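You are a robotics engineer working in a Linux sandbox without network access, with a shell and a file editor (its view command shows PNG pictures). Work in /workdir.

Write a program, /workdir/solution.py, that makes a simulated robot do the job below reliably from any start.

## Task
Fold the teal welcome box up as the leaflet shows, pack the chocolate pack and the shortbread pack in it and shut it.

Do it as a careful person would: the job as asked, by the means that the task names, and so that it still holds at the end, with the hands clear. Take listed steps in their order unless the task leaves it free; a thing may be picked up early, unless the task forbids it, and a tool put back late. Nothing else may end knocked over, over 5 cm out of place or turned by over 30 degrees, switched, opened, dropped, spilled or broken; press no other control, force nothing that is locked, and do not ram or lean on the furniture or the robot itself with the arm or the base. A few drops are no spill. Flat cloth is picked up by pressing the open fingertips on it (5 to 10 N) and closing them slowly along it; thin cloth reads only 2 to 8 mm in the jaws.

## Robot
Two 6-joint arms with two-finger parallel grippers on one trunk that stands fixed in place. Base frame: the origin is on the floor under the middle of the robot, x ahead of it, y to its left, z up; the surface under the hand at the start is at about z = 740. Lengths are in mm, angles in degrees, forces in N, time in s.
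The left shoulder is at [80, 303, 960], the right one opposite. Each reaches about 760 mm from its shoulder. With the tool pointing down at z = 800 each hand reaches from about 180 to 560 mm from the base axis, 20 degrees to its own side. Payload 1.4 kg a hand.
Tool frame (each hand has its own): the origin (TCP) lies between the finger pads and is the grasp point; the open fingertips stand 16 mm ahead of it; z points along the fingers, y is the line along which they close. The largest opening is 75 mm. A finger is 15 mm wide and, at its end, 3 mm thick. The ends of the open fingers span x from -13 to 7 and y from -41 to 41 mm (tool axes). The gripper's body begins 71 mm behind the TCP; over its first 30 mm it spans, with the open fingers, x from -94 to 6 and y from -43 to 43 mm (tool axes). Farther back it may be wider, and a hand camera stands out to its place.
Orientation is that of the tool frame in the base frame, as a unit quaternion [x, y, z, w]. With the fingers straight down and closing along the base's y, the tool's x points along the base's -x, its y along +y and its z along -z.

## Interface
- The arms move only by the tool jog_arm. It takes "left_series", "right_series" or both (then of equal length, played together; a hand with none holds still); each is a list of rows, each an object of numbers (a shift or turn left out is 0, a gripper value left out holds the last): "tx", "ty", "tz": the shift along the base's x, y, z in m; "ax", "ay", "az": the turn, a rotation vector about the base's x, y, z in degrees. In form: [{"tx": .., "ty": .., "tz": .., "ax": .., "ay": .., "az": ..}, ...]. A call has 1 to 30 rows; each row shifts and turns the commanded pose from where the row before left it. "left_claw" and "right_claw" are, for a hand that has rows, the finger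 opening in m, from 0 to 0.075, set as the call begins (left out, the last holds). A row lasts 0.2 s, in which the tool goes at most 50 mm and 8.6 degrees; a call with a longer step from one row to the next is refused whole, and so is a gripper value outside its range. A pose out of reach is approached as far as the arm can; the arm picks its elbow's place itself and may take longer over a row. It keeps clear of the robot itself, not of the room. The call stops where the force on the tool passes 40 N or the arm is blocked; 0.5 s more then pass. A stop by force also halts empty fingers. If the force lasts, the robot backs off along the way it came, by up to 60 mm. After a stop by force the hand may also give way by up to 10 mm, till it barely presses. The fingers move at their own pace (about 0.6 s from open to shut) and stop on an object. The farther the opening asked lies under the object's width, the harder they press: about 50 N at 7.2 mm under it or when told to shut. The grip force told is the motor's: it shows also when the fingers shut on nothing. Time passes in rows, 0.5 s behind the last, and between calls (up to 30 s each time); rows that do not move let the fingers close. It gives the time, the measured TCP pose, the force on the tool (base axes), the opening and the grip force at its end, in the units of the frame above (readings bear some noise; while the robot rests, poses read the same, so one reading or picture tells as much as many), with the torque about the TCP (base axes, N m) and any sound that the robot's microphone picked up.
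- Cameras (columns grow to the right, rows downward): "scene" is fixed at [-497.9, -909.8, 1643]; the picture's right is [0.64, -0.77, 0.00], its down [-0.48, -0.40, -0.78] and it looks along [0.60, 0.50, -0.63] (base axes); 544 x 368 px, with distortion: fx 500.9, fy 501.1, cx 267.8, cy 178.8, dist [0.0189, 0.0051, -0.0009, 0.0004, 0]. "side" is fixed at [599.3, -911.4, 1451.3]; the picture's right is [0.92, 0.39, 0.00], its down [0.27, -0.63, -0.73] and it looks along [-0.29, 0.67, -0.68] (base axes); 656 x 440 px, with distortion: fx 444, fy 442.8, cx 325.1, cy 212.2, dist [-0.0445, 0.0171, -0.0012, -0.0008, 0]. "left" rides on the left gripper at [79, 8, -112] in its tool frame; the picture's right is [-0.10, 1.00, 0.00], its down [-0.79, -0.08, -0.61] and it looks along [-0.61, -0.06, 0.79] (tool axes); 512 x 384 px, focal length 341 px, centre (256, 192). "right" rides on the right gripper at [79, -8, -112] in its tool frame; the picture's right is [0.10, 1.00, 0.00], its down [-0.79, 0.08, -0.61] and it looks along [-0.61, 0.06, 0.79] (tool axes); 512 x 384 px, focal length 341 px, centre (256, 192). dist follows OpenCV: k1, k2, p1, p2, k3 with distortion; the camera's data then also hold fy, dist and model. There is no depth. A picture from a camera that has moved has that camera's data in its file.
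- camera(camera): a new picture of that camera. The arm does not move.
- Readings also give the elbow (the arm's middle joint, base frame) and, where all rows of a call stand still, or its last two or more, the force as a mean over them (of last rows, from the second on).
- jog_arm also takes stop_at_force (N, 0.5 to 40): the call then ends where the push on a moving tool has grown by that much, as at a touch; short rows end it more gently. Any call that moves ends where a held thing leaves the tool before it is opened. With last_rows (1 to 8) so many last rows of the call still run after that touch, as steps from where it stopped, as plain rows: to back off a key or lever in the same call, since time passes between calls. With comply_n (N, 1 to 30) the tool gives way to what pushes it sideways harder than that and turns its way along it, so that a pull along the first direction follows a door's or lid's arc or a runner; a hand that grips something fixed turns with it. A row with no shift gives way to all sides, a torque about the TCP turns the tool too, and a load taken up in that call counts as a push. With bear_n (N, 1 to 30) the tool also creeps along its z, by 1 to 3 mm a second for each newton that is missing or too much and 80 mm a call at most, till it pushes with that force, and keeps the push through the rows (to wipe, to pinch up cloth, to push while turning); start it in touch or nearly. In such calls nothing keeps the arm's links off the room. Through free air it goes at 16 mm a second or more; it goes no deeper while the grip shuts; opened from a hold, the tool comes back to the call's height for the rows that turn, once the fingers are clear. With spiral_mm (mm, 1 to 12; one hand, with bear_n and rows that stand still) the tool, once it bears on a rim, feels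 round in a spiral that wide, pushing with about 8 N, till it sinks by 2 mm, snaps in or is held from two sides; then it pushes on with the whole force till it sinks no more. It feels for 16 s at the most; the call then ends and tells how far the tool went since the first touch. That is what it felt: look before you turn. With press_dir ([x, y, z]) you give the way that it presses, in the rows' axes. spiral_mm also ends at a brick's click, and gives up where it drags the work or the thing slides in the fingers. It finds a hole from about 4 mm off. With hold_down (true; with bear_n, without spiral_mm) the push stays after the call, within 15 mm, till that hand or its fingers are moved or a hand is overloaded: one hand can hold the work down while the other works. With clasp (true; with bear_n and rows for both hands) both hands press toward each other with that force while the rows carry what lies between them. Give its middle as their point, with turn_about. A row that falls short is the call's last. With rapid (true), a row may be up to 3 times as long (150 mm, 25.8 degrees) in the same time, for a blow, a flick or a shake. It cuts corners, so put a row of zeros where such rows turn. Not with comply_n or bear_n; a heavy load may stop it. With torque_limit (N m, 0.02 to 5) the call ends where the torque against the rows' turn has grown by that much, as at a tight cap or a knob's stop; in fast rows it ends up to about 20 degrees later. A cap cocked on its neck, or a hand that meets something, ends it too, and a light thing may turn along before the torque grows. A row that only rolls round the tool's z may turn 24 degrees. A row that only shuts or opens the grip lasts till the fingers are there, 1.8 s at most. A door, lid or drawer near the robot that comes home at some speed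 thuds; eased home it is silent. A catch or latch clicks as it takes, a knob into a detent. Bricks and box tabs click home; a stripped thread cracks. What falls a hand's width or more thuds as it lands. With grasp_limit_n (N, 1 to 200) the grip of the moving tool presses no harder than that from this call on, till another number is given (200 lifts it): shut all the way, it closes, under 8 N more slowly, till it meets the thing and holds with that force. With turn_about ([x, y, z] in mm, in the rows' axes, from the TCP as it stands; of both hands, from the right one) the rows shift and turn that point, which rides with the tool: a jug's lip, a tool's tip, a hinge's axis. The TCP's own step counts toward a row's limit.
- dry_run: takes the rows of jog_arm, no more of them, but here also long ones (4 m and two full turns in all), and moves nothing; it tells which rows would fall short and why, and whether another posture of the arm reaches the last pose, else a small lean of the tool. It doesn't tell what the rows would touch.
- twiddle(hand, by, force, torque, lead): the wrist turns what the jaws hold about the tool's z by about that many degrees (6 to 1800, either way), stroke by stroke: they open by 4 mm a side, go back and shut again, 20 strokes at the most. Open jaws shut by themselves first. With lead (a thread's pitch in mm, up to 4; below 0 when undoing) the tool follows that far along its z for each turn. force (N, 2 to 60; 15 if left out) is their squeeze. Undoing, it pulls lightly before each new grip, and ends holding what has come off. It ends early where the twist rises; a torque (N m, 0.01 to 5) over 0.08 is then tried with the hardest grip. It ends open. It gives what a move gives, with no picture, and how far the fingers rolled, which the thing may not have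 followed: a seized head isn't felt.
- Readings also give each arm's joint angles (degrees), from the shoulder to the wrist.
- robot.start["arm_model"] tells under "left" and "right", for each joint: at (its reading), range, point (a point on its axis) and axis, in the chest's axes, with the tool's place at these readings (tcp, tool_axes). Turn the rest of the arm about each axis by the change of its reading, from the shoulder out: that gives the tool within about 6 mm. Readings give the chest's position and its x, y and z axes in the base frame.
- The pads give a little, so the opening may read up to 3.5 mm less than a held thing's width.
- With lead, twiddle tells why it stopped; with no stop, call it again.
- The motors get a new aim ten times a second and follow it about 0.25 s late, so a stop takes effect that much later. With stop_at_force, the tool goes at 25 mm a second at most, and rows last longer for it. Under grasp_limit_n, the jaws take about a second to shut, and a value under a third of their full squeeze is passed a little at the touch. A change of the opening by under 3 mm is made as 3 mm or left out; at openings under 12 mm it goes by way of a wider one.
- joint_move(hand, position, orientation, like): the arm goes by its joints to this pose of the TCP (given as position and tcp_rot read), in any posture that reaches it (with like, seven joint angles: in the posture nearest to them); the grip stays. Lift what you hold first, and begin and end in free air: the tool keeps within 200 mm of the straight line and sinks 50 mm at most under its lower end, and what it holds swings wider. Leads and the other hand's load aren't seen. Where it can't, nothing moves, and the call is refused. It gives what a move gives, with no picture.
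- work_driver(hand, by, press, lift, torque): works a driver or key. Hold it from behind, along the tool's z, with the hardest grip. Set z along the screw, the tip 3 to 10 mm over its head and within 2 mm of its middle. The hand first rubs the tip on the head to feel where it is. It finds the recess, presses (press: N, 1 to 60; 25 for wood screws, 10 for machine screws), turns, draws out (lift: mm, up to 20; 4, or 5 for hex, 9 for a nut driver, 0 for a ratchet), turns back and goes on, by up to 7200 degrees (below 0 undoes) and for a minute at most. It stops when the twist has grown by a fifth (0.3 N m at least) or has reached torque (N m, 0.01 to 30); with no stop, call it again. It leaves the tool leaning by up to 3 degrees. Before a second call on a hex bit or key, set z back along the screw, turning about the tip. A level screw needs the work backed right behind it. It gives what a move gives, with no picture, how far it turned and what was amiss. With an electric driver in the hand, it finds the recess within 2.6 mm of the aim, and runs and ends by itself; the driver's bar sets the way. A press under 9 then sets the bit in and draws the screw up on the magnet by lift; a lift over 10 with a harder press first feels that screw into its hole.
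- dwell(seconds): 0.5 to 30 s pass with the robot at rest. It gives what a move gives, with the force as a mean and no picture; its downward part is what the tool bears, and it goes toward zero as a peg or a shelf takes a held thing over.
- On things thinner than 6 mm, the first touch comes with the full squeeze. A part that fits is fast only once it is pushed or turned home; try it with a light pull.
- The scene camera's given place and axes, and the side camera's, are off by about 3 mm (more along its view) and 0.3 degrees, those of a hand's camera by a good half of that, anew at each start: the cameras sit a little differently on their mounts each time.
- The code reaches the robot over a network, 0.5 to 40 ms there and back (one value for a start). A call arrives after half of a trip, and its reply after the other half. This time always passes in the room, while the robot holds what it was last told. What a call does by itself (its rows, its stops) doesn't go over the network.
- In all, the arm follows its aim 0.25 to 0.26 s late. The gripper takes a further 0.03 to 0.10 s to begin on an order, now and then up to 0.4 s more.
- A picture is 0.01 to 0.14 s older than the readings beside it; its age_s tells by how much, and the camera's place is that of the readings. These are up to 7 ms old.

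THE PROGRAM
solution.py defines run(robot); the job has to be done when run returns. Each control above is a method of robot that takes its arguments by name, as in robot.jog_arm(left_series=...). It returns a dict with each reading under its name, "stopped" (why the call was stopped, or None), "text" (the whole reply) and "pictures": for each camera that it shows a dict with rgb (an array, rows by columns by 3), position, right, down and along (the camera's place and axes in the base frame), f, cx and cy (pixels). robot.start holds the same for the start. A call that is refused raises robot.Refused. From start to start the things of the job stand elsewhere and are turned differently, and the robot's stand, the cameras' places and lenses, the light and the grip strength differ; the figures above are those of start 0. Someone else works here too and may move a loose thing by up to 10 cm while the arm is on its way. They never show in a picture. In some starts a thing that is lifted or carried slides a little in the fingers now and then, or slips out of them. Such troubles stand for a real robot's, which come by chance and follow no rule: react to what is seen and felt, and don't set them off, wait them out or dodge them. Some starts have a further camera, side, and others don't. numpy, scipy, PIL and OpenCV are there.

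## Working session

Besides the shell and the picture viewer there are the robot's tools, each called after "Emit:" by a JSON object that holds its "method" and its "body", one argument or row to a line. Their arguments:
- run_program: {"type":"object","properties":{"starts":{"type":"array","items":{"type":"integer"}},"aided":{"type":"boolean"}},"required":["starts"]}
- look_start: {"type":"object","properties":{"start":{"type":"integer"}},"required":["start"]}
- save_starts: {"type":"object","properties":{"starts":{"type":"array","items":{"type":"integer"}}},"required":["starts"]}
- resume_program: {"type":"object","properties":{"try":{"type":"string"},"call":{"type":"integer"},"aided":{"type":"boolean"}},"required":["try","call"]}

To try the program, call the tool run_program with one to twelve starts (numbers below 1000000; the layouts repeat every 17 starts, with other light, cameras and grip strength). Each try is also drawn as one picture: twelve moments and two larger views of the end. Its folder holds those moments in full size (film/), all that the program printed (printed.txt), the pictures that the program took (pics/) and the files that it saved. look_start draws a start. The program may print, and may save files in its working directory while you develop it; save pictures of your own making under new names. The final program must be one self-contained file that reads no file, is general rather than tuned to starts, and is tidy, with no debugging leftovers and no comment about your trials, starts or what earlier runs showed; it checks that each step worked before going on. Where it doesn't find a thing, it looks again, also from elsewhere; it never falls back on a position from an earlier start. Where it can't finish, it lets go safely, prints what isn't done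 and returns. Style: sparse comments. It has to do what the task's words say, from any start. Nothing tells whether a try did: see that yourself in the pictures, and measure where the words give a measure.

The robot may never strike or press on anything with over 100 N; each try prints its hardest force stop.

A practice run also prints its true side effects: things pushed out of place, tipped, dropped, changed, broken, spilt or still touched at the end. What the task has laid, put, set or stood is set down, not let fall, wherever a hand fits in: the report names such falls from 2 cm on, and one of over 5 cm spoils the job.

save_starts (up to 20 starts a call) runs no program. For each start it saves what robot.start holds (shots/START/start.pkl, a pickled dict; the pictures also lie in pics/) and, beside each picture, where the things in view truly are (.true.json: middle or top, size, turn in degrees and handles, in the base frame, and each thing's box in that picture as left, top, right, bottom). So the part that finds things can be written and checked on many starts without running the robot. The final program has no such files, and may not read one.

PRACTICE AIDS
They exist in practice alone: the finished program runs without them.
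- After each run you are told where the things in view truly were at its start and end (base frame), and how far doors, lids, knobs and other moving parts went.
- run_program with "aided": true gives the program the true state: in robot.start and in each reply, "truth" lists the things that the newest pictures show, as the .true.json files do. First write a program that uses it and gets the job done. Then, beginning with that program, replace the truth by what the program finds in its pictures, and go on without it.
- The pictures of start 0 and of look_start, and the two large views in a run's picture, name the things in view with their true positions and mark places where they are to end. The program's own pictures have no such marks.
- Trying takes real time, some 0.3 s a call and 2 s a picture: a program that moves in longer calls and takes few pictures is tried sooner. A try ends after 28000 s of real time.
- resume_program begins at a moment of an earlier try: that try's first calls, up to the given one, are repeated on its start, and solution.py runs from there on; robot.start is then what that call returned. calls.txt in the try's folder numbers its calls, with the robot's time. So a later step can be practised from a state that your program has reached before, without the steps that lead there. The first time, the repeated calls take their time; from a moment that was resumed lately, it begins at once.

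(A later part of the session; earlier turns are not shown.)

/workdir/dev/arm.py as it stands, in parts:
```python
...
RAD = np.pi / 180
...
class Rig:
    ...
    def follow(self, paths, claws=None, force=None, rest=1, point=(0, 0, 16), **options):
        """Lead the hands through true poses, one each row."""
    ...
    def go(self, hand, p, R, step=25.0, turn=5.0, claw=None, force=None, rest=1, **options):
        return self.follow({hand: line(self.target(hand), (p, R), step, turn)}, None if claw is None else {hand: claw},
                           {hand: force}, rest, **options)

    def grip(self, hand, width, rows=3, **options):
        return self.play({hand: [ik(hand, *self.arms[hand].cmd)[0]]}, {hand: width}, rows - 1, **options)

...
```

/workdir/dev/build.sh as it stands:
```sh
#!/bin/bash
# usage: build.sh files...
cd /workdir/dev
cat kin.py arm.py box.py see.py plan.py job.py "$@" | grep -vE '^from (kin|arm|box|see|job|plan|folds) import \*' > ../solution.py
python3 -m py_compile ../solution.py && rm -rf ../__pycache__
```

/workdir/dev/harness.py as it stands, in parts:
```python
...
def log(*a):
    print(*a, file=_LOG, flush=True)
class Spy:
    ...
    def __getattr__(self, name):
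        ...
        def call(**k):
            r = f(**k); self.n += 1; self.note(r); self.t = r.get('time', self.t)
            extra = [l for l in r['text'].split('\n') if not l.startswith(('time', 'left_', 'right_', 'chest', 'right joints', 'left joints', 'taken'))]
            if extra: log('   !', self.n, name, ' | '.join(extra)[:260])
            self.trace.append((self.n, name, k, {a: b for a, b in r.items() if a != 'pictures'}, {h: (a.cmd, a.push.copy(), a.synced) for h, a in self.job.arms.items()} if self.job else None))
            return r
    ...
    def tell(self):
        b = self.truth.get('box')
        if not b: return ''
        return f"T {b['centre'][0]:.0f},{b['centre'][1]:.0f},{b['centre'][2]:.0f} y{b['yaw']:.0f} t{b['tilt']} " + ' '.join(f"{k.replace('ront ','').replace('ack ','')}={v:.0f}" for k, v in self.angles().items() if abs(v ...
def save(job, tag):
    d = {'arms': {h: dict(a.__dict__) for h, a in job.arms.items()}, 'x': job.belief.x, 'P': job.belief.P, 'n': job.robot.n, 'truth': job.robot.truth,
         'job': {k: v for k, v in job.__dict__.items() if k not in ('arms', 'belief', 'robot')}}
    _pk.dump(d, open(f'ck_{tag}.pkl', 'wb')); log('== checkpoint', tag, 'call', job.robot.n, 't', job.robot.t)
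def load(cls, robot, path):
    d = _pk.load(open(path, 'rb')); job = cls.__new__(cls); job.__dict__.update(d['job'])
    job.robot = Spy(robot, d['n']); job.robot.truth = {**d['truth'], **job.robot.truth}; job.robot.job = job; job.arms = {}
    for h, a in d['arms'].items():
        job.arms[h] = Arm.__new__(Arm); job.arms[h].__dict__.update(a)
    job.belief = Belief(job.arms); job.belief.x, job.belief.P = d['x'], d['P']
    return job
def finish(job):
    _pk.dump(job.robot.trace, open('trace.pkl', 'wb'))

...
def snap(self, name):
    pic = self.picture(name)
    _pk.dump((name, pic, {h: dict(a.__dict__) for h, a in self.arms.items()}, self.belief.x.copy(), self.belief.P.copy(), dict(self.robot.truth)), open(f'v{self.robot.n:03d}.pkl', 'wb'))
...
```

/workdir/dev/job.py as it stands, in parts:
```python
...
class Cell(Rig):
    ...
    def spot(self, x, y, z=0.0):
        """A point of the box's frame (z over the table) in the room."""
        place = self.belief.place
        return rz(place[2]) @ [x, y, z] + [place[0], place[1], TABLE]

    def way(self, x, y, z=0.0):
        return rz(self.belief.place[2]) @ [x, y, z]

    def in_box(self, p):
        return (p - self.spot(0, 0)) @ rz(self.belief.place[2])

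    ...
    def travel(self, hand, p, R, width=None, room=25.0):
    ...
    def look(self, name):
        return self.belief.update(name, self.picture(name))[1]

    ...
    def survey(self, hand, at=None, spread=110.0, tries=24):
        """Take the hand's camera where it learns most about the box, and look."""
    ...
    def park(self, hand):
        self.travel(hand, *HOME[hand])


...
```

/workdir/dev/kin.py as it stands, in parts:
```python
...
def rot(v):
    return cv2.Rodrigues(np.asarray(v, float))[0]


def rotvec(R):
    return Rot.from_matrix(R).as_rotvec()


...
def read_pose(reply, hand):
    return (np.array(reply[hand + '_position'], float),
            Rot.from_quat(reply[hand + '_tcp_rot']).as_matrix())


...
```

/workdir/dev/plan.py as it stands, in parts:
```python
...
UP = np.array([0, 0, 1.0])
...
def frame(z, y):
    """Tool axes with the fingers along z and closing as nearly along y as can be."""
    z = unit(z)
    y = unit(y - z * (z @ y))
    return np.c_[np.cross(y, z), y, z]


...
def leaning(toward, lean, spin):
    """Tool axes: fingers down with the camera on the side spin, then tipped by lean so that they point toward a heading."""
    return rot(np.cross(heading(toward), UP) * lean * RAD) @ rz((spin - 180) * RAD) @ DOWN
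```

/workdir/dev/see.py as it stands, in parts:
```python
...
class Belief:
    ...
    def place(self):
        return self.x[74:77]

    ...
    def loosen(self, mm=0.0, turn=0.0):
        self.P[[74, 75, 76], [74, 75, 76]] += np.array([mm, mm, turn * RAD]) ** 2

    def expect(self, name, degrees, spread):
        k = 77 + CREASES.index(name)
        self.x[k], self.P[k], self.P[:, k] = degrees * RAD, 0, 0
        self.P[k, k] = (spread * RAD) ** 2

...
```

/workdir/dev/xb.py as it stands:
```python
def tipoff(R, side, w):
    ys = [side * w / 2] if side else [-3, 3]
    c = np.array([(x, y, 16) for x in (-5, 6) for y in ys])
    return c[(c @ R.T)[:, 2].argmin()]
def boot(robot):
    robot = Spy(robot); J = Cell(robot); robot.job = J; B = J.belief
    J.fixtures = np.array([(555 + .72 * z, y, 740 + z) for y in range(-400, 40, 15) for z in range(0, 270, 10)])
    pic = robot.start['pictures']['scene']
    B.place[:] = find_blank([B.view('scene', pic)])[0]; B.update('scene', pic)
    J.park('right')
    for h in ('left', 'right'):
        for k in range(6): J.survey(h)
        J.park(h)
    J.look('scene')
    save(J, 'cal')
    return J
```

Emit:
{"method": "resume_program", "body": {
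  "try": "010_start10",
  "call": 38,
  "aided": true
}}

```text
start 10: the program ran to its end; ended at 102 s after 14 calls; force stops 0; side effects: none; picture: runs/012_start10/film.png
truly, at the start (base frame, mm): teal welcome box middle [354.0, -43.0, 741.0], turned 177.0 degrees; chocolate pack middle [479.0, 314.0, 749.0], turned 81.0 degrees; teal welcome box inside top [354.0, -45.0, 743.0], turned 177.0 degrees; shortbread pack middle [265.0, 203.0, 750.0], turned 0.0 degrees; teal welcome box right side middle [238.0, -37.0, 741.0], turned to 0.0 degrees (shut 90.0, open 0.0); teal welcome box inner wall middle [363.0, 118.0, 741.0], turned to 0.0 degrees (shut 90.0, open 0.0); teal welcome box right front ear middle [244.0, 70.0, 741.0], turned to -0.0 degrees (shut 90.0, open 0.0); teal welcome box wall top middle [362.0, 91.0, 741.0], turned to -0.0 degrees (shut 90.0, open 0.0); teal welcome box right back ear middle [232.0, -142.0, 741.0], turned to 0.0 degrees (shut 90.0, open 0.0); teal welcome box front wall middle [360.0, 63.0, 741.0], turned to -0.0 degrees (shut 90.0, open 0.0); teal welcome box back wall middle [348.0, -150.0, 741.0], turned to -0.0 degrees (shut 90.0, open 0.0); teal welcome box left side middle [470.0, -50.0, 741.0], turned to 0.0 degrees (shut 90.0, open 0.0); teal welcome box right lid wing middle [237.0, -248.0, 741.0], turned to 0.0 degrees (shut 90.0, open 0.0); teal welcome box left front ear middle [476.0, 57.0, 741.0], turned to -0.0 degrees (shut 90.0, open 0.0); teal welcome box left back ear middle [464.0, -155.0, 741.0], turned to 0.0 degrees (shut 90.0, open 0.0); teal welcome box lid middle [342.0, -250.0, 741.0], turned to 0.0 degrees (shut 90.0, open 0.0)
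truly, at the end (base frame, mm): teal welcome box middle [351.0, -44.0, 741.0], turned 177.0 degrees; chocolate pack middle [479.0, 314.0, 749.0], turned 81.0 degrees; teal welcome box inside top [351.0, -46.0, 743.0], turned 177.0 degrees; shortbread pack middle [265.0, 203.0, 750.0], turned 0.0 degrees; teal welcome box left side middle [467.0, -50.0, 743.0], turned to 4.2 degrees (shut 90.0, open 0.0); teal welcome box left back ear middle [461.0, -156.0, 743.0], turned to 0.1 degrees (shut 90.0, open 0.0); teal welcome box left front ear middle [473.0, 57.0, 743.0], turned to 0.0 degrees (shut 90.0, open 0.0); teal welcome box back wall middle [346.0, -150.0, 742.0], turned to 0.1 degrees (shut 90.0, open 0.0); teal welcome box front wall middle [357.0, 62.0, 742.0], turned to 0.3 degrees (shut 90.0, open 0.0); teal welcome box wall top middle [359.0, 90.0, 742.0], turned to -0.0 degrees (shut 90.0, open 0.0); teal welcome box inner wall middle [360.0, 117.0, 742.0], turned to -0.0 degrees (shut 90.0, open 0.0); teal welcome box left lid wing middle [446.0, -260.0, 742.0], turned to 0.0 degrees (shut 90.0, open 0.0); teal welcome box right side middle [235.0, -37.0, 742.0], turned to 0.0 degrees (shut 90.0, open 0.0); leaflet middle [665.0, -184.0, 873.0], turned -92.0 degrees; teal welcome box lid middle [340.0, -251.0, 742.0], turned to -0.1 degrees (shut 90.0, open 0.0); teal welcome box right back ear middle [230.0, -143.0, 742.0], turned to 0.1 degrees (shut 90.0, open 0.0)
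truly, parts that move: teal welcome box right side turns from 90 (shut) to 0 (open) degrees: 0 at the start, 0 to 0 on the way, 0 at the end; teal welcome box inner wall turns from 90 (shut) to 0 (open) degrees: 0 at the start, 0 to 0 on the way, -0 at the end; teal welcome box right front ear turns from 90 (shut) to 0 (open) degrees: -0 at the start, -0 to 0.1 on the way, 0.1 at the end; teal welcome box wall top turns from 90 (shut) to 0 (open) degrees: -0 at the start, -0 to -0 on the way, -0 at the end; teal welcome box right back ear turns from 90 (shut) to 0 (open) degrees: 0 at the start, 0 to 0.1 on the way, 0.1 at the end; teal welcome box front wall turns from 90 (shut) to 0 (open) degrees: -0 at the start, -0 to 0.3 on the way, 0.3 at the end; teal welcome box back wall turns from 90 (shut) to 0 (open) degrees: -0 at the start, -0 to 0.2 on the way, 0.1 at the end; teal welcome box left side turns from 90 (shut) to 0 (open) degrees: 0 at the start, 0 to 20.5 on the way, 4.2 at the end
```

```bash
cd /workdir/runs; grep -v '^look' $(ls -d * | tail -1)/log.txt
```

```text
pinch in [-72.5   1.1  -0.2] out [-141.4    0.9   -2.4] w 68.9 6.2 [-5.9 -2.1 14.8] [-0.4  5.1  2.   1.1 -3.  -2. ] T 354,-44,741 y177 t0 
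0 in [-69.    2.4  -3.1] out [-137.4    2.1   -6.2] w 68.4 3.8 [-3.1 -2.6 24.9] [ 0.9  7.8  4.4  6.1 -4.7 -0.3] T 354,-44,741 y177 t0 
2 in [-67.3   2.7  -4.1] out [-135.7    2.2   -5.2] w 68.4 3.2 [10.3 -0.2 25.8] [ 1.4  7.4  6.7  4.9 -5.2  0.7] T 354,-44,741 y177 t0 side-=2
 close in [-67.2   2.6  -4.1] out [-135.4    2.2   -4.9] w 68.2 17.7 [ 9.8  0.6 26.3] [ 1.4  7.7  6.2  5.4 -5.1  0.6] T 354,-44,741 y177 t0 side-=3
6 in [-66.5   3.1  -3.8] out [-134.2    2.7    0.5] w 67.8 16.1 [10.8  0.  26.3] [ 1.4  7.8  6.1  7.8 -4.   1.1] T 354,-44,741 y177 t0 side-=9
10 in [-65.9   2.9  -4.1] out [-132.7    2.4    4.6] w 67.3 13.0 [ 9.7  0.7 25.9] [ 1.5  7.7  6.3  9.7 -3.1  1.7] T 354,-44,741 y177 t0 side-=15
14 in [-65.2   3.1  -4.2] out [-130.8    2.5    8.8] w 66.9 10.6 [ 9.4  1.4 25.4] [ 1.4  7.4  7.  10.7 -1.8  2.1] T 354,-44,741 y177 t0 side-=20
 close in [-67.7   3.4  -4.3] out [-127.6    3.2    7.9] w 61.2 0.1 [10.   1.2 24.9] [ 1.4  7.6  6.4 11.5 -1.5  1.8] T 352,-44,741 y177 t0 side-=4
== checkpoint held call 48 t 87.6
   ! 49 jog_arm stops so far: 1 | stopped in row 3 (right hand): the arm was blocked (hand on something outside); the commanded pose is now the measured one
open in [-74.5  -0.1   3.1] out [-147.     0.6   21.5] w 74.8 0.0 [-0.6 -1.8  4.3] [ 1.6  8.4  6.8 13.1 -0.5  1.8] T 352,-44,741 y177 t0 side-=4
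   ! 50 dwell stops so far: 1
wait in [-74.5  -0.1   3.1] out [-147.     0.6   21.5] w 74.8 0.0 [-0.6 -1.8  4.3] [ 1.6  8.4  6.8 13.1 -0.5  1.8] T 352,-44,741 y177 t0 side-=4
   ! 51 joint_move stops so far: 1
   ! 52 jog_arm stops so far: 1
up in [-72.5   0.4  60.8] out [-138.7    0.9   96. ] w 75.0 0.0 [ 7.3  4.2 -1.4] [ 0.6 -1.7  1.3 -1.8 -1.4 -0.9] T 351,-44,741 y177 t0 side-=4
== checkpoint end call 52 t 102.1
```

```bash
cd /workdir/dev; cat > x4.py <<'EOF'
def run(robot):
    J = load(Cell, robot, '/workdir/runs/010_start10/ck_down.pkl'); robot = J.robot
    h = 'right'; A = J.arms[h]
    def tip(o): p, R2 = A.pose(); return J.in_box(p + R2 @ o)
    out = J.way(-1, 0); axis = np.cross(out, UP)
    R0 = frame(-UP + np.tan(25 * RAD) * J.way(0, -1), -out); R0 = rot(axis * -1.8 * RAD) @ R0
    xt = tipoff(R0, 1, 75)[0]
    inner = lambda: np.array([xt, A.width / 2, 16])
    def st(tag): log(tag, 'in', tip(inner()), 'out', tip([xt, -A.width / 2, 16]), 'w', A.width, robot.trace[-1][3][h + '_grip_force'], A.force, robot.tell())
    def pose(r, z, roll, w=None):
        R = rot(axis * roll * RAD) @ R0
        return J.spot(-91.5 - r, 0, z) - R @ [xt, (A.width if w is None else w) / 2, 16], R
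    def width(b, phi):
        phi = max(phi - 1.8, 0) * RAD
        return b * np.cos(phi) + np.sqrt(49.2 ** 2 - (b * np.sin(phi)) ** 2)
    F = -16 * UP - 4 * out
    J.go(h, *pose(-22, 2, 1.5), 3, force=F, point=inner()); st('lean')
    J.grip(h, 0, 2, grasp_limit_n=9); st('pinch')
    b = A.width - 49.2; r = -91.5 - tip(inner())[0]
    for rolls in ((4, 8, 12, 16, 20), (24, 28, 32, 36)):
        J.follow({h: [pose(r, 2, a, width(b, a)) for a in rolls]}, force={h: F}, point=inner()); st(rolls[-1])
    J.go(h, *pose(r, 3, 36), force=-5 * UP, point=inner()); st('ease')
    J.go(h, *pose(r, 3, 30, 75), claw=75, force=-5 * UP, point=inner(), grasp_limit_n=200); st('open')
    J.follow({h: [pose(-15, 6, a, 75) for a in (25, 20, 15, 10, 5, 3)]}); st('back')
    J.snap(h); J.snap('scene')
    save(J, 'regrip')
    J.go(h, *pose(-15, 1, 3)); J.go(h, *pose(-15, 2, 3), force=-14 * UP, point=inner()); st('press')
    J.grip(h, 0, 2, grasp_limit_n=8); st('pinch')
    for a in (8, 14, 20):
        r = -91.5 - tip(inner())[0]
        J.go(h, *pose(r, 2, a), force=-14 * UP, point=inner()); st(a)
    J.go(h, *pose(r, 3, 20), force=-5 * UP, point=inner()); st('ease')
    J.go(h, *pose(r, 3, 15, 75), claw=75, force=-5 * UP, point=inner(), grasp_limit_n=200); st('open')
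    J.go(h, *pose(-6, 6, 3, 75)); st('back')
    J.go(h, *pose(-6, 3, 3, 75), force=-5 * UP, point=inner()); st('press')
    for w in (40, 30, 20, 13, 0):
        J.go(h, *pose(-5, 3, 3, max(w, 3)), claw=w, force=-5 * UP, point=inner()); st(f'w{w}')
    save(J, 'shut')
    for a in (10, 20, 27):
        J.go(h, *pose(-3, 3, a), force=-5 * UP, point=inner()); st(a)
        J.go(h, *pose(-3, 3, 5), force=-5 * UP, point=inner()); J.grip(h, 40); st('  free')
        J.grip(h, 0)
    J.grip(h, 40)
    robot.dwell(seconds=30); st('wait')
    J.go(h, *pose(-20, 80, 5)); st('up')
    J.snap(h); J.snap('scene')
    save(J, 'end'); finish(J)
EOF
./build.sh harness.py xb.py x4.py
```

```text
(no output)
```

Emit:
{"method": "resume_program", "body": {
  "try": "010_start10",
  "call": 38,
  "aided": true
}}

```text
start 10: the program ran to its end; ended at 167 s after 42 calls; force stops 0; side effects: none; picture: runs/013_start10/film.png
truly, at the start (base frame, mm): teal welcome box middle [354.0, -43.0, 741.0], turned 177.0 degrees; chocolate pack middle [479.0, 314.0, 749.0], turned 81.0 degrees; teal welcome box inside top [354.0, -45.0, 743.0], turned 177.0 degrees; shortbread pack middle [265.0, 203.0, 750.0], turned 0.0 degrees; teal welcome box right side middle [238.0, -37.0, 741.0], turned to 0.0 degrees (shut 90.0, open 0.0); teal welcome box inner wall middle [363.0, 118.0, 741.0], turned to 0.0 degrees (shut 90.0, open 0.0); teal welcome box right front ear middle [244.0, 70.0, 741.0], turned to -0.0 degrees (shut 90.0, open 0.0); teal welcome box wall top middle [362.0, 91.0, 741.0], turned to -0.0 degrees (shut 90.0, open 0.0); teal welcome box right back ear middle [232.0, -142.0, 741.0], turned to 0.0 degrees (shut 90.0, open 0.0); teal welcome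 box front wall middle [360.0, 63.0, 741.0], turned to -0.0 degrees (shut 90.0, open 0.0); teal welcome box back wall middle [348.0, -150.0, 741.0], turned to -0.0 degrees (shut 90.0, open 0.0); teal welcome box left side middle [470.0, -50.0, 741.0], turned to 0.0 degrees (shut 90.0, open 0.0); teal welcome box right lid wing middle [237.0, -248.0, 741.0], turned to 0.0 degrees (shut 90.0, open 0.0); teal welcome box left front ear middle [476.0, 57.0, 741.0], turned to -0.0 degrees (shut 90.0, open 0.0); teal welcome box left back ear middle [464.0, -155.0, 741.0], turned to 0.0 degrees (shut 90.0, open 0.0); teal welcome box lid middle [342.0, -250.0, 741.0], turned to 0.0 degrees (shut 90.0, open 0.0)
truly, at the end (base frame, mm): teal welcome box middle [339.0, -26.0, 742.0], turned 179.0 degrees; chocolate pack middle [479.0, 314.0, 749.0], turned 81.0 degrees; teal welcome box inside top [339.0, -28.0, 743.0], turned 179.0 degrees; shortbread pack middle [265.0, 203.0, 750.0], turned 0.0 degrees; teal welcome box left side middle [443.0, -29.0, 763.0], turned to 59.4 degrees (shut 90.0, open 0.0); teal welcome box left back ear middle [440.0, -135.0, 763.0], turned to 0.0 degrees (shut 90.0, open 0.0); teal welcome box left front ear middle [446.0, 78.0, 763.0], turned to 0.1 degrees (shut 90.0, open 0.0); teal welcome box back wall middle [336.0, -132.0, 742.0], turned to -0.0 degrees (shut 90.0, open 0.0); teal welcome box front wall middle [342.0, 80.0, 742.0], turned to 0.1 degrees (shut 90.0, open 0.0); teal welcome box wall top middle [342.0, 108.0, 742.0], turned to -0.0 degrees (shut 90.0, open 0.0); teal welcome box left lid wing middle [439.0, -239.0, 742.0], turned to 0.1 degrees (shut 90.0, open 0.0); teal welcome box inner wall middle [343.0, 135.0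, 742.0], turned to -0.0 degrees (shut 90.0, open 0.0); teal welcome box lid middle [334.0, -233.0, 741.0], turned to 0.0 degrees (shut 90.0, open 0.0); teal welcome box right side middle [223.0, -23.0, 742.0], turned to 0.1 degrees (shut 90.0, open 0.0); leaflet middle [665.0, -184.0, 873.0], turned -92.0 degrees; teal welcome box right back ear middle [220.0, -129.0, 742.0], turned to 0.4 degrees (shut 90.0, open 0.0)
truly, parts that move: teal welcome box right side turns from 90 (shut) to 0 (open) degrees: 0 at the start, 0 to 0.2 on the way, 0.1 at the end; teal welcome box inner wall turns from 90 (shut) to 0 (open) degrees: 0 at the start, 0 to 0 on the way, -0 at the end; teal welcome box right front ear turns from 90 (shut) to 0 (open) degrees: -0 at the start, -0 to 0.2 on the way, 0.2 at the end; teal welcome box wall top turns from 90 (shut) to 0 (open) degrees: -0 at the start, -0 to -0 on the way, -0 at the end; teal welcome box right back ear turns from 90 (shut) to 0 (open) degrees: 0 at the start, 0 to 0.5 on the way, 0.4 at the end; teal welcome box front wall turns from 90 (shut) to 0 (open) degrees: -0 at the start, -0 to 0.8 on the way, 0.1 at the end; teal welcome box back wall turns from 90 (shut) to 0 (open) degrees: -0 at the start, -0 to 0.9 on the way, -0 at the end; teal welcome box left side turns from 90 (shut) to 0 (open) degrees: 0 at the start, 0 to 114.5 on the way, 59.4 at the end
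```

```bash
cd /workdir/runs; grep -v '^look' $(ls -d * | tail -1)/log.txt
```

```text
lean in [-64.8   1.6  -2.4] out [-139.6    2.1   -5.1] w 74.8 0.2 [ 9.7  0.6 19.4] T 354,-44,741 y177 t0 
pinch in [-70.6   1.2  -1.8] out [-138.4    2.    -3.3] w 67.8 12.4 [ 3.2 -1.  18.4] T 355,-44,741 y177 t0 side-=2
20 in [-68.8   2.5  -2.7] out [-129.8    2.8   15.9] w 63.8 10.9 [ 6.5  0.3 19.3] T 355,-44,741 y177 t0 side-=28
   ! 42 jog_arm stops so far: 1 | stopped in row 5 (right hand): the arm was blocked (hand on something outside); the commanded pose is now the measured one
36 in [-78.1   1.3   5.1] out [-110.3    1.    27. ] w 38.9 0.0 [ 0.  -0.7  0.9] T 352,-45,741 y177 t0 side-=16
   ! 43 joint_move stops so far: 1
   ! 44 jog_arm stops so far: 1
ease in [-78.6   9.1   3.3] out [-84.2   9.    6.9] w 6.6 0.1 [ 1.5 -0.3  5.3] T 352,-45,741 y177 t0 side-=16
   ! 45 jog_arm stops so far: 1
open in [-81.    6.2   2.8] out [-145.8    7.4   40.1] w 74.8 0.0 [-4.7 -2.   7.3] T 352,-42,741 y177 t0 side-=16
   ! 46 jog_arm stops so far: 1
back in [-76.8  -0.8   7. ] out [-151.7   -0.9    9.5] w 75.0 0.0 [-11.1  -3.5   2.5] T 353,-40,741 y177 t0 side-=16
== checkpoint regrip call 48 t 94.5
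   ! 49 jog_arm stops so far: 1
   ! 50 jog_arm stops so far: 1
press in [-76.4  -0.4  -0.4] out [-151.2   -0.7    1.6] w 74.8 0.1 [-6.5 -0.9 15.2] T 353,-40,741 y177 t0 side-=16
   ! 51 jog_arm stops so far: 1
pinch in [-78.8  -0.1  -0.5] out [-140.    -0.7   -0.1] w 61.2 9.0 [-3.1 -0.2 16. ] T 354,-41,741 y177 t0 side-=16
   ! 52 jog_arm stops so far: 1
8 in [-78.   -0.7  -0.3] out [-138.5   -1.3    5.4] w 60.7 6.5 [ 5.6  1.7 17.8] T 354,-41,741 y177 t0 side-=22
   ! 53 jog_arm stops so far: 1
14 in [-81.2  -0.4  -0.3] out [-135.4   -0.6   11.2] w 55.4 8.7 [ 3.6  1.  18.3] T 353,-41,741 y177 t0 side-=30
   ! 54 jog_arm stops so far: 1
20 in [-79.6   0.2  -0.9] out [-132.     0.    15.3] w 54.8 5.3 [ 3.   0.7 19.3] T 353,-41,741 y177 t0 side-=37
   ! 55 jog_arm stops so far: 1
ease in [-88.4   0.    2.7] out [-130.1    0.1   16.8] w 44.0 8.6 [ 1.6 -1.   9.3] T 347,-42,741 y177 t0 side-=24
   ! 56 jog_arm stops so far: 1
open in [-87.3  -2.1   2.3] out [-159.7   -1.8   21.1] w 74.8 0.1 [-7.  -3.   6.4] T 347,-42,741 y177 t0 side-=16
   ! 57 jog_arm stops so far: 1
back in [-85.1  -1.4   6.6] out [-160.    -1.     8.7] w 75.0 0.0 [-11.6  -3.3   2.2] T 347,-42,741 y177 t0 side-=16
   ! 58 jog_arm stops so far: 1
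press in [-83.   -0.2   1.8] out [-158.    -0.3    2.9] w 75.0 0.5 [0.1 1.6 8.5] T 347,-42,741 y177 t0 side-=16
   ! 59 jog_arm stops so far: 1
w40 in [-91.1  -0.7   2.7] out [-132.9   -0.9    3.9] w 41.8 9.7 [ 8.3  1.5 10.5] T 348,-41,741 y177 t0 side-=20
   ! 60 jog_arm stops so far: 1
w30 in [-99.3  -2.3   7.3] out [-130.5   -2.1    9. ] w 31.2 9.3 [ 7.8  0.2 12.8] T 348,-41,741 y177 t0 side-=27
   ! 61 jog_arm stops so far: 1
w20 in [-102.6   -3.    12.3] out [-127.    -2.6   14.1] w 24.4 23.2 [ 7.3 -1.2 14.2] T 348,-41,741 y177 t0 side-=34
   ! 62 jog_arm stops so far: 1
w13 in [-104.1   -2.9   15.8] out [-124.    -2.5   17.5] w 20.0 40.1 [ 3.5 -2.9 14.4] T 347,-41,741 y177 t0 side-=39
   ! 63 jog_arm stops so far: 1
w0 in [-103.8   -2.6   25.2] out [-114.9   -2.3   26.1] w 11.2 57.7 [ 4.6 -2.2 18.9] T 347,-41,741 y177 t0 side-=55
== checkpoint shut call 63 t 116.6
   ! 64 jog_arm stops so far: 1
10 in [-99.9  -2.   27.6] out [-109.9   -1.8   29.2] w 10.1 57.3 [ 2.9 -2.9 22.5] T 347,-40,741 y177 t0 side-=62
   ! 65 jog_arm stops so far: 1
   ! 66 jog_arm stops so far: 1
  free in [-74.8   2.2   4.7] out [-114.6    2.7    6.1] w 39.8 0.1 [1.1 0.2 6.1] T 331,-43,741 y178 t0 side-=26 lid=-1
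   ! 67 jog_arm stops so far: 1
   ! 68 jog_arm stops so far: 1
20 in [-94.5 -16.7  29. ] out [-96.3 -16.7  29.7] w 2.0 57.6 [-4.5 -1.  19.8] T 370,-19,741 y176 t0 side-=110
   ! 69 jog_arm stops so far: 1
   ! 70 jog_arm stops so far: 1
  free in [-80.2  -5.7   2.1] out [-120.1   -5.5    5.6] w 40.0 0.0 [1.4 0.4 5.4] T 360,-20,741 y175 t0 side-=67
   ! 71 jog_arm stops so far: 1
   ! 72 jog_arm stops so far: 1
27 in [-89.7  -3.9   1.5] out [-91.7  -3.9   2.5] w 2.2 57.7 [4.1 2.1 9.5] T 355,-24,741 y177 t0 side-=114
   ! 73 jog_arm stops so far: 1
   ! 74 jog_arm stops so far: 1
  free in [-73.7  -3.    1.4] out [-113.4   -3.     4.5] w 39.8 0.1 [-6.1 -2.8  5.1] T 344,-24,741 y178 t0 side-=60
   ! 75 jog_arm stops so far: 1
   ! 76 jog_arm stops so far: 1
   ! 77 dwell stops so far: 1
wait in [-69.7  -2.5   2.2] out [-109.6   -2.9    4.3] w 40.0 0.0 [-5.2 -2.3  6.7] T 339,-26,741 y179 t0 side-=60
   ! 78 jog_arm stops so far: 1
up in [-70.7  -1.4  82.2] out [-110.7   -1.7   84.4] w 40.0 0.1 [-0.4 -0.4 -4. ] T 339,-26,742 y179 t0 side-=59
== checkpoint end call 80 t 166.9
```

```bash
cd /workdir/dev; cat > a9.py <<'EOF'
from arm import *
import pickle,glob
np.set_printoptions(precision=1, suppress=True, linewidth=200)
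for f in ('012','013'):
    tr=pickle.load(open(glob.glob(f'../runs/{f}*/trace.pkl')[0],'rb'))
    for n,name,k,r,st in tr:
        if name!='jog_arm': continue
        h='right'; cmd,push,sy=st[h]; p,R=read_pose(r,h)
        d=np.linalg.norm(cmd[0]-p)
        if d>55: print(f,n,'d',cmd[0]-p,round(d),'ang',round(np.degrees(np.linalg.norm(rotvec(cmd[1]@R.T)))),r['stopped'])
EOF
python3 a9.py; sed -i "s/'right joints', 'left joints', 'taken'/'right joints', 'left joints', 'taken', 'stops so far'/" harness.py
```

```text
012 39 d [-26.9 -27.6 -48.6] 62 ang 8 None
012 40 d [-74.9 -49.4 -70.1] 114 ang 19 None
012 41 d [-85.5 -52.9 -74.3] 125 ang 20 None
012 42 d [-85.2 -52.9 -74.5] 125 ang 20 None
012 43 d [-95.8 -56.4 -74.8] 134 ang 22 None
012 44 d [-105.1  -60.7  -75.2] 143 ang 24 None
012 45 d [-113.7  -65.   -76.6] 152 ang 26 None
012 46 d [-113.2  -64.5  -76.1] 151 ang 26 None
012 49 d [-125.9  -66.7  -86.6] 167 ang 29 stopped in row 3 (right hand): the arm was blocked (hand on something outside); the commanded pose is now the measured one
013 39 d [-60.  -38.  -60.9] 94 ang 15 None
013 40 d [-62.1 -38.4 -62. ] 96 ang 15 None
013 41 d [-90.6 -51.3 -68.6] 125 ang 21 None
013 42 d [-101.1  -63.2  -84.3] 146 ang 26 stopped in row 5 (right hand): the arm was blocked (hand on something outside); the commanded pose is now the measured one
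013 50 d [-35.8 -32.2 -53.3] 72 ang 10 None
013 51 d [-31.7 -32.2 -52.5] 69 ang 10 None
013 52 d [-38.8 -36.3 -55.2] 77 ang 12 None
013 53 d [-48.8 -39.2 -56.4] 84 ang 13 None
013 54 d [-54.1 -42.4 -58.9] 90 ang 14 None
013 62 d [-35.9 -15.3 -43.4] 58 ang 9 None
013 63 d [-36.4 -15.2 -52.2] 65 ang 9 None
013 64 d [-31.1 -17.2 -55.3] 66 ang 8 None
013 65 d [-22.2 -12.9 -51.2] 57 ang 7 None
013 68 d [-31.8 -32.3 -57.5] 73 ang 10 None
013 69 d [-39.  -26.7 -51.1] 70 ang 11 None
```

```bash
cd /workdir/dev; cat > x5.py <<'EOF'
def run(robot):
    J = load(Cell, robot, '/workdir/runs/013_start10/ck_end.pkl'); robot = J.robot; B = J.belief
    L, A = J.arms['left'], J.arms['right']
    B.place[:] = [339 - 2.7, -26 + 3, 179 * RAD]; B.expect('side-', 59, 3); B.loosen(3, 2)
    J.park('right'); J.look('scene'); J.survey('right'); J.park('right'); J.look('scene')
    def tip(A, o): p, R2 = A.pose(); return J.in_box(p + R2 @ o)
    R = leaning(-70, 22, 60); oh = tipoff(R, 0, 0); p = J.spot(30, -35, 3) - R @ oh
    J.travel('left', p + [0, 0, 30], R, 0)
    J.go('left', p - [0, 0, 2], R, 10)
    for f in (8, 18):
        J.go('left', p, R, 10, force=-UP * f, point=oh); log('hold', f, tip(L, oh), L.force)
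    out = J.way(-1, 0)
    R = frame(-UP + .1 * out + np.tan(30 * RAD) * J.way(0, -1), -out); o = tipoff(R, 0, 0)
    def pose(a, r=38, off=0):
        c, s = np.cos(a * RAD), np.sin(a * RAD)
        return J.spot(-91.5 - r * c - (4.5 + off) * s, 25, 1.5 + r * s - (4.5 + off) * c) - R @ o, R
    def st(tag): log(tag, tip(A, o), A.force, np.degrees(A.behind), robot.tell())
    p0 = J.spot(-130, 25, 36) - R @ o
    J.travel('right', p0 + 50 * UP, R, 0); J.go('right', p0, R, 10); st('at')
    save(J, 'ready')
    for a, f, wait in ((90, 2, 0), (115, 4, 0), (115, 4, 20), (130, 5, 0), (145, 6, 0), (160, 7, 0), (175, 9, 0)):
        path = [(*pose(b), f * b / a * (-np.sin(b * RAD) * out + np.cos(b * RAD) * UP)) for b in np.linspace(70, a, 8)]
        J.follow({'right': path}, point=o); st(f'fold {a}')
        if wait: robot.dwell(seconds=wait); st('wait')
        J.follow({'right': [pose(b, 42, 4) for b in np.linspace(a, 55, 8)]}); st('  free')
    J.snap('right'); J.snap('scene')
    save(J, 'end'); finish(J)
EOF
./build.sh harness.py xb.py x5.py
```

```text
(no output)
```

Emit:
{"method": "resume_program", "body": {
  "try": "013_start10",
  "call": 80,
  "aided": true
}}

```text
start 10: the program ran to its end; ended at 255 s after 29 calls; force stops 0; side effects: gift is still touched; gift left side is still touched; picture: runs/014_start10/film.png
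truly, at the start (base frame, mm): teal welcome box middle [354.0, -43.0, 741.0], turned 177.0 degrees; chocolate pack middle [479.0, 314.0, 749.0], turned 81.0 degrees; teal welcome box inside top [354.0, -45.0, 743.0], turned 177.0 degrees; shortbread pack middle [265.0, 203.0, 750.0], turned 0.0 degrees; teal welcome box right side middle [238.0, -37.0, 741.0], turned to 0.0 degrees (shut 90.0, open 0.0); teal welcome box inner wall middle [363.0, 118.0, 741.0], turned to 0.0 degrees (shut 90.0, open 0.0); teal welcome box right front ear middle [244.0, 70.0, 741.0], turned to -0.0 degrees (shut 90.0, open 0.0); teal welcome box wall top middle [362.0, 91.0, 741.0], turned to -0.0 degrees (shut 90.0, open 0.0); teal welcome box right back ear middle [232.0, -142.0, 741.0], turned to 0.0 degrees (shut 90.0, open 0.0); teal welcome box front wall middle [360.0, 63.0, 741.0], turned to -0.0 degrees (shut 90.0, open 0.0); teal welcome box back wall middle [348.0, -150.0, 741.0], turned to -0.0 degrees (shut 90.0, open 0.0); teal welcome box left side middle [470.0, -50.0, 741.0], turned to 0.0 degrees (shut 90.0, open 0.0); teal welcome box right lid wing middle [237.0, -248.0, 741.0], turned to 0.0 degrees (shut 90.0, open 0.0); teal welcome box left front ear middle [476.0, 57.0, 741.0], turned to -0.0 degrees (shut 90.0, open 0.0); teal welcome box left back ear middle [464.0, -155.0, 741.0], turned to 0.0 degrees (shut 90.0, open 0.0); teal welcome box lid middle [342.0, -250.0, 741.0], turned to 0.0 degrees (shut 90.0, open 0.0)
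truly, at the end (base frame, mm): teal welcome box middle [340.0, -27.0, 741.0], turned 178.0 degrees; chocolate pack middle [479.0, 314.0, 749.0], turned 81.0 degrees; teal welcome box inside top [340.0, -29.0, 743.0], turned 178.0 degrees; shortbread pack middle [265.0, 203.0, 750.0], turned 0.0 degrees; teal welcome box left side middle [449.0, -30.0, 758.0], turned to 42.6 degrees (shut 90.0, open 0.0); teal welcome box front wall middle [342.0, 79.0, 742.0], turned to 0.1 degrees (shut 90.0, open 0.0); teal welcome box left back ear middle [446.0, -136.0, 758.0], turned to 0.0 degrees (shut 90.0, open 0.0); teal welcome box right side middle [223.0, -24.0, 742.0], turned to 0.1 degrees (shut 90.0, open 0.0); teal welcome box wall top middle [343.0, 107.0, 742.0], turned to -0.0 degrees (shut 90.0, open 0.0); teal welcome box right front ear middle [227.0, 83.0, 742.0], turned to 0.1 degrees (shut 90.0, open 0.0); teal welcome box inner wall middle [344.0, 134.0, 742.0], turned to -0.0 degrees (shut 90.0, open 0.0); teal welcome box left front ear middle [452.0, 77.0, 758.0], turned to 0.1 degrees (shut 90.0, open 0.0); teal welcome box back wall middle [337.0, -133.0, 742.0], turned to 0.1 degrees (shut 90.0, open 0.0); teal welcome box right back ear middle [221.0, -130.0, 742.0], turned to 0.4 degrees (shut 90.0, open 0.0); teal welcome box left lid wing middle [440.0, -240.0, 742.0], turned to 0.1 degrees (shut 90.0, open 0.0); teal welcome box lid middle [334.0, -234.0, 742.0], turned to -0.1 degrees (shut 90.0, open 0.0)
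truly, parts that move: teal welcome box right side turns from 90 (shut) to 0 (open) degrees: 0 at the start, 0 to 0.2 on the way, 0.1 at the end; teal welcome box inner wall turns from 90 (shut) to 0 (open) degrees: 0 at the start, 0 to 0 on the way, -0 at the end; teal welcome box right front ear turns from 90 (shut) to 0 (open) degrees: -0 at the start, -0 to 0.2 on the way, 0.1 at the end; teal welcome box wall top turns from 90 (shut) to 0 (open) degrees: -0 at the start, -0 to -0 on the way, -0 at the end; teal welcome box right back ear turns from 90 (shut) to 0 (open) degrees: 0 at the start, 0 to 0.5 on the way, 0.4 at the end; teal welcome box front wall turns from 90 (shut) to 0 (open) degrees: -0 at the start, -0 to 0.8 on the way, 0.1 at the end; teal welcome box back wall turns from 90 (shut) to 0 (open) degrees: -0 at the start, -0 to 0.9 on the way, 0.1 at the end; teal welcome box left side turns from 90 (shut) to 0 (open) degrees: 0 at the start, 0 to 114.5 on the way, 42.6 at the end
```

```bash
cd /workdir/runs; cat $(ls -d * | tail -1)/log.txt
```

```text
look 82 scene 1.1 [337.2 -22.4] 178.6 side-=59 | T 339,-26,742 y179 t0 side-=59
look 84 right 0.81 [336.5 -22.1] 178.8 side-=60 | T 339,-26,742 y179 t0 side-=59
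look 86 scene 1.06 [336.8 -22.1] 178.8 side-=60 | T 339,-26,742 y179 t0 side-=59
hold 8 [ 32.7 -36.6  -0.7] [-3.8  2.8 12.9]
hold 18 [ 37.8 -37.8  -3.3] [-2.1  1.  21.4]
at [-130.5   24.3   38.2] [ 0.3 -0.2  3.2] [ 0.1  1.6  0.8 -1.2  1.  -0.9] T 340,-27,741 y178 t0 side-=59
== checkpoint ready call 92 t 200.9
fold 90 [-97.   26.7  36.9] [11.2  3.7 -2.8] [ 0.9 -1.6  1.   1.7 -0.3  1.5] T 340,-27,741 y178 t0 side-=90
  free [-123.9   24.1   31.7] [-11.1  -3.3   2.5] [-0.2  1.4 -1.1  0.9  1.  -0.9] T 340,-27,741 y178 t0 side-=58
fold 115 [-78.   24.2  35.4] [ 9.3  2.1 -1.7] [ 0.9 -0.9  1.8  4.   0.   1.5] T 340,-27,741 y178 t0 side-=112
  free [-118.4   23.7   33.3] [-10.8  -1.9   2.2] [-0.5  2.2 -2.   1.2  1.1 -1.4] T 340,-27,741 y178 t0 side-=45
fold 115 [-44.1  39.9  18.8] [ 8.5  2.2 -4. ] [ 0.6 -1.8  0.1 -0.7 -0.6  1.3] T 340,-27,741 y178 t0 side-=48
wait [-44.1  39.9  18.8] [ 8.5  2.2 -4. ] [ 0.6 -1.8  0.1 -0.7 -0.6  1.3] T 340,-27,741 y178 t0 side-=48
  free [-118.4   23.    32.1] [-10.6  -3.5   2. ] [-0.6  1.9 -1.9  1.3  1.  -1.3] T 340,-27,741 y178 t0 side-=44
fold 130 [-24.8  43.5   7.8] [3.9 0.6 1.8] [ 0.4  0.4  0.3 -0.9 -1.1  0.7] T 340,-27,741 y178 t0 side-=48
  free [-118.    24.    31.2] [-10.1  -2.4   2.4] [-0.5  2.  -2.2  1.4  0.9 -1. ] T 340,-27,741 y178 t0 side-=44
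fold 145 [-19.2  47.3   2.9] [ 6.3 -0.4  5.9] [ 0.8  0.6  1.4 -2.2 -1.5  0.5] T 340,-27,741 y178 t0 side-=48
  free [-119.2   23.7   30.4] [-9.9 -2.6  1.2] [-0.4  1.6 -1.8  1.3  0.7 -1.2] T 340,-27,741 y178 t0 side-=42
fold 160 [-20.8  47.5   1.9] [ 4.3 -0.8 12.3] [ 1.   2.2  1.3 -2.3 -2.1  0.5] T 340,-27,741 y178 t0 side-=48
  free [-119.    24.3   31. ] [-9.8 -3.   2.4] [-0.4  1.8 -2.   1.3  0.8 -0.9] T 340,-27,741 y178 t0 side-=43
fold 175 [-24.2  48.    0.8] [ 2.6 -4.2 17.6] [ 1.   3.8  2.  -4.2 -3.1  0.3] T 340,-27,741 y178 t0 side-=48
  free [-120.3   23.8   32.1] [-10.6  -2.1   1.6] [-0.4  1.7 -1.5  0.9  0.9 -0.9] T 340,-27,741 y178 t0 side-=43
== checkpoint end call 109 t 255.4
```

```bash
cd /workdir/dev; cat > x5.py <<'EOF'
def run(robot):
    J = load(Cell, robot, '/workdir/runs/014_start10/ck_ready.pkl'); robot = J.robot; B = J.belief
    L, A = J.arms['left'], J.arms['right']
    def tip(A, o): p, R2 = A.pose(); return J.in_box(p + R2 @ o)
    out = J.way(-1, 0)
    R = frame(-UP + .1 * out + np.tan(30 * RAD) * J.way(0, -1), -out); o = tipoff(R, 0, 0)
    def pose(a, r=27, off=0):
        c, s = np.cos(a * RAD), np.sin(a * RAD)
        return J.spot(-91.5 - r * c - (4.5 + off) * s, 25, 1.5 + r * s - (4.5 + off) * c) - R @ o, R
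    def st(tag): log(tag, tip(A, o), A.force, np.degrees(A.behind), robot.tell())
    home = J.spot(-132, 25, 24) - R @ o, R
    J.go('right', *home, 10); st('at')
    for a, f, wait in ((100, 2, 0), (100, 2, 30), (120, 3, 0), (140, 3, 0), (160, 4, 0), (178, 6, 0), (178, 6, 30)):
        path = [(*pose(b), f * b / a * (-np.sin(b * RAD) * out + np.cos(b * RAD) * UP)) for b in np.linspace(60, a, 10)]
        J.follow({'right': path}, point=o); st(f'fold {a}')
        if wait: robot.dwell(seconds=wait); st('wait')
        J.follow({'right': [pose(b, 25, 0) for b in np.linspace(a, 70, 8)] + [home]}); st('  free')
    robot.dwell(seconds=30); st('wait')
    J.snap('right'); J.snap('scene')
    save(J, 'end'); finish(J)
EOF
./build.sh harness.py xb.py x5.py
```

```text
(no output)
```

Emit:
{"method": "resume_program", "body": {
  "try": "014_start10",
  "call": 92,
  "aided": true
}}

```text
start 10: the program ran to its end; ended at 331 s after 20 calls; force stops 0; side effects: gift is still touched; picture: runs/015_start10/film.png
truly, at the start (base frame, mm): teal welcome box middle [354.0, -43.0, 741.0], turned 177.0 degrees; chocolate pack middle [479.0, 314.0, 749.0], turned 81.0 degrees; teal welcome box inside top [354.0, -45.0, 743.0], turned 177.0 degrees; shortbread pack middle [265.0, 203.0, 750.0], turned 0.0 degrees; teal welcome box right side middle [238.0, -37.0, 741.0], turned to 0.0 degrees (shut 90.0, open 0.0); teal welcome box inner wall middle [363.0, 118.0, 741.0], turned to 0.0 degrees (shut 90.0, open 0.0); teal welcome box right front ear middle [244.0, 70.0, 741.0], turned to -0.0 degrees (shut 90.0, open 0.0); teal welcome box wall top middle [362.0, 91.0, 741.0], turned to -0.0 degrees (shut 90.0, open 0.0); teal welcome box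 right back ear middle [232.0, -142.0, 741.0], turned to 0.0 degrees (shut 90.0, open 0.0); teal welcome box front wall middle [360.0, 63.0, 741.0], turned to -0.0 degrees (shut 90.0, open 0.0); teal welcome box back wall middle [348.0, -150.0, 741.0], turned to -0.0 degrees (shut 90.0, open 0.0); teal welcome box left side middle [470.0, -50.0, 741.0], turned to 0.0 degrees (shut 90.0, open 0.0); teal welcome box right lid wing middle [237.0, -248.0, 741.0], turned to 0.0 degrees (shut 90.0, open 0.0); teal welcome box left front ear middle [476.0, 57.0, 741.0], turned to -0.0 degrees (shut 90.0, open 0.0); teal welcome box left back ear middle [464.0, -155.0, 741.0], turned to 0.0 degrees (shut 90.0, open 0.0); teal welcome box lid middle [342.0, -250.0, 741.0], turned to 0.0 degrees (shut 90.0, open 0.0)
truly, at the end (base frame, mm): teal welcome box middle [339.0, -27.0, 741.0], turned 178.0 degrees; chocolate pack middle [479.0, 314.0, 749.0], turned 81.0 degrees; teal welcome box inside top [339.0, -29.0, 743.0], turned 178.0 degrees; shortbread pack middle [265.0, 203.0, 750.0], turned 0.0 degrees; teal welcome box left side middle [439.0, -30.0, 765.0], turned to 69.9 degrees (shut 90.0, open 0.0); teal welcome box front wall middle [342.0, 79.0, 742.0], turned to 0.1 degrees (shut 90.0, open 0.0); teal welcome box left back ear middle [436.0, -136.0, 764.0], turned to 0.0 degrees (shut 90.0, open 0.0); teal welcome box right side middle [223.0, -24.0, 742.0], turned to 0.1 degrees (shut 90.0, open 0.0); teal welcome box wall top middle [343.0, 107.0, 742.0], turned to -0.0 degrees (shut 90.0, open 0.0); teal welcome box right front ear middle [226.0, 84.0, 742.0], turned to 0.1 degrees (shut 90.0, open 0.0); teal welcome box inner wall middle [344.0, 134.0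, 742.0], turned to -0.0 degrees (shut 90.0, open 0.0); teal welcome box left front ear middle [442.0, 77.0, 765.0], turned to 0.1 degrees (shut 90.0, open 0.0); teal welcome box back wall middle [336.0, -133.0, 742.0], turned to 0.1 degrees (shut 90.0, open 0.0); teal welcome box right back ear middle [220.0, -129.0, 742.0], turned to 0.4 degrees (shut 90.0, open 0.0); teal welcome box left lid wing middle [439.0, -241.0, 742.0], turned to 0.1 degrees (shut 90.0, open 0.0); leaflet middle [665.0, -184.0, 873.0], turned -92.0 degrees
truly, parts that move: teal welcome box right side turns from 90 (shut) to 0 (open) degrees: 0 at the start, 0 to 0.1 on the way, 0.1 at the end; teal welcome box inner wall turns from 90 (shut) to 0 (open) degrees: 0 at the start, 0 to 0 on the way, -0 at the end; teal welcome box right front ear turns from 90 (shut) to 0 (open) degrees: -0 at the start, -0 to 0.2 on the way, 0.1 at the end; teal welcome box wall top turns from 90 (shut) to 0 (open) degrees: -0 at the start, -0 to -0 on the way, -0 at the end; teal welcome box right back ear turns from 90 (shut) to 0 (open) degrees: 0 at the start, 0 to 0.4 on the way, 0.4 at the end; teal welcome box front wall turns from 90 (shut) to 0 (open) degrees: -0 at the start, -0 to 0.1 on the way, 0.1 at the end; teal welcome box back wall turns from 90 (shut) to 0 (open) degrees: -0 at the start, -0 to 0.1 on the way, 0.1 at the end; teal welcome box left side turns from 90 (shut) to 0 (open) degrees: 0 at the start, 0 to 118.5 on the way, 69.9 at the end
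```

```bash
cd /workdir/runs; cat $(ls -d * | tail -1)/log.txt
```

```text
at [-131.3   23.9   25.2] [1.4 1.6 3.5] [-0.2  1.6  0.7 -1.2  0.9 -0.6] T 340,-27,741 y178 t0 side-=59
fold 100 [-92.5  25.9  25.3] [10.9  3.  -2.7] [ 0.8 -1.6  0.8  2.3 -0.3  1.7] T 340,-27,741 y178 t0 side-=100
  free [-134.2   24.5   23.7] [-9.3 -3.6  1.9] [-0.2  1.3 -1.2  1.6  1.3 -0.9] T 340,-27,741 y178 t0 side-=60
fold 100 [-92.5  27.6  25.4] [10.4  2.6 -2.7] [ 0.9 -1.6  1.   1.7 -0.2  1.9] T 340,-27,741 y178 t0 side-=100
wait [-92.5  27.6  25.4] [10.4  2.6 -2.7] [ 0.9 -1.6  1.   1.7 -0.2  1.9] T 339,-27,741 y178 t0 side-=101
  free [-130.5   25.2   27.3] [-10.7  -3.1   1.4] [-0.5  2.5 -2.4  1.7  1.6 -1. ] T 339,-27,741 y178 t0 side-=60
fold 120 [-83.8  26.9  27.5] [8.7 0.9 0. ] [ 0.9 -0.5  1.1  3.2  0.1  1.6] T 339,-27,741 y178 t0 side-=108
  free [-133.2   22.5   26.2] [-6.1 -1.6  1.4] [-0.5  1.9 -1.7  2.   1.5 -1.1] T 339,-27,741 y178 t0 side-=60
fold 140 [-84.2  25.7  21.6] [ 3.8 -2.5  5.9] [ 1.1  1.9  1.4  4.4 -0.   1.8] T 339,-27,741 y178 t0 side-=111
  free [-133.8   25.4   26.3] [-10.1  -2.4   1.7] [-0.1  1.7 -1.3  1.2  1.3 -0.6] T 339,-27,741 y178 t0 side-=61
fold 160 [-85.2  27.5  14.5] [ 5.4 -1.1  5.9] [1.2 2.  2.  4.7 0.3 2. ] T 339,-27,741 y178 t0 side-=115
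  free [-131.7   26.6   24.8] [-10.   -3.6   1.8] [-0.1  2.1 -2.3  2.   1.2 -0.8] T 339,-27,741 y178 t0 side-=63
fold 178 [-86.5  28.2   9.2] [ 4.6 -0.3  7.7] [ 1.   2.8  2.   4.8 -0.1  2. ] T 339,-27,741 y178 t0 side-=117
  free [-132.2   25.4   26.2] [-9.4 -3.7  1.5] [-0.2  2.2 -2.2  1.9  1.3 -1. ] T 339,-27,741 y178 t0 side-=66
fold 178 [-87.5  28.7   6.8] [ 6.3 -0.8  6.9] [1.  2.4 2.2 5.  0.2 2. ] T 339,-27,741 y178 t0 side-=118
wait [-87.5  28.7   6.8] [ 6.3 -0.8  6.9] [1.  2.4 2.2 5.  0.2 2. ] T 339,-27,741 y178 t0 side-=118
  free [-134.    23.6   25. ] [-10.5  -2.8   2.6] [-0.3  1.5 -1.3  1.6  1.3 -1. ] T 339,-27,741 y178 t0 side-=70
wait [-134.    23.6   25. ] [-10.5  -2.8   2.6] [-0.3  1.5 -1.3  1.6  1.3 -1. ] T 339,-27,741 y178 t0 side-=70
== checkpoint end call 112 t 330.5
```

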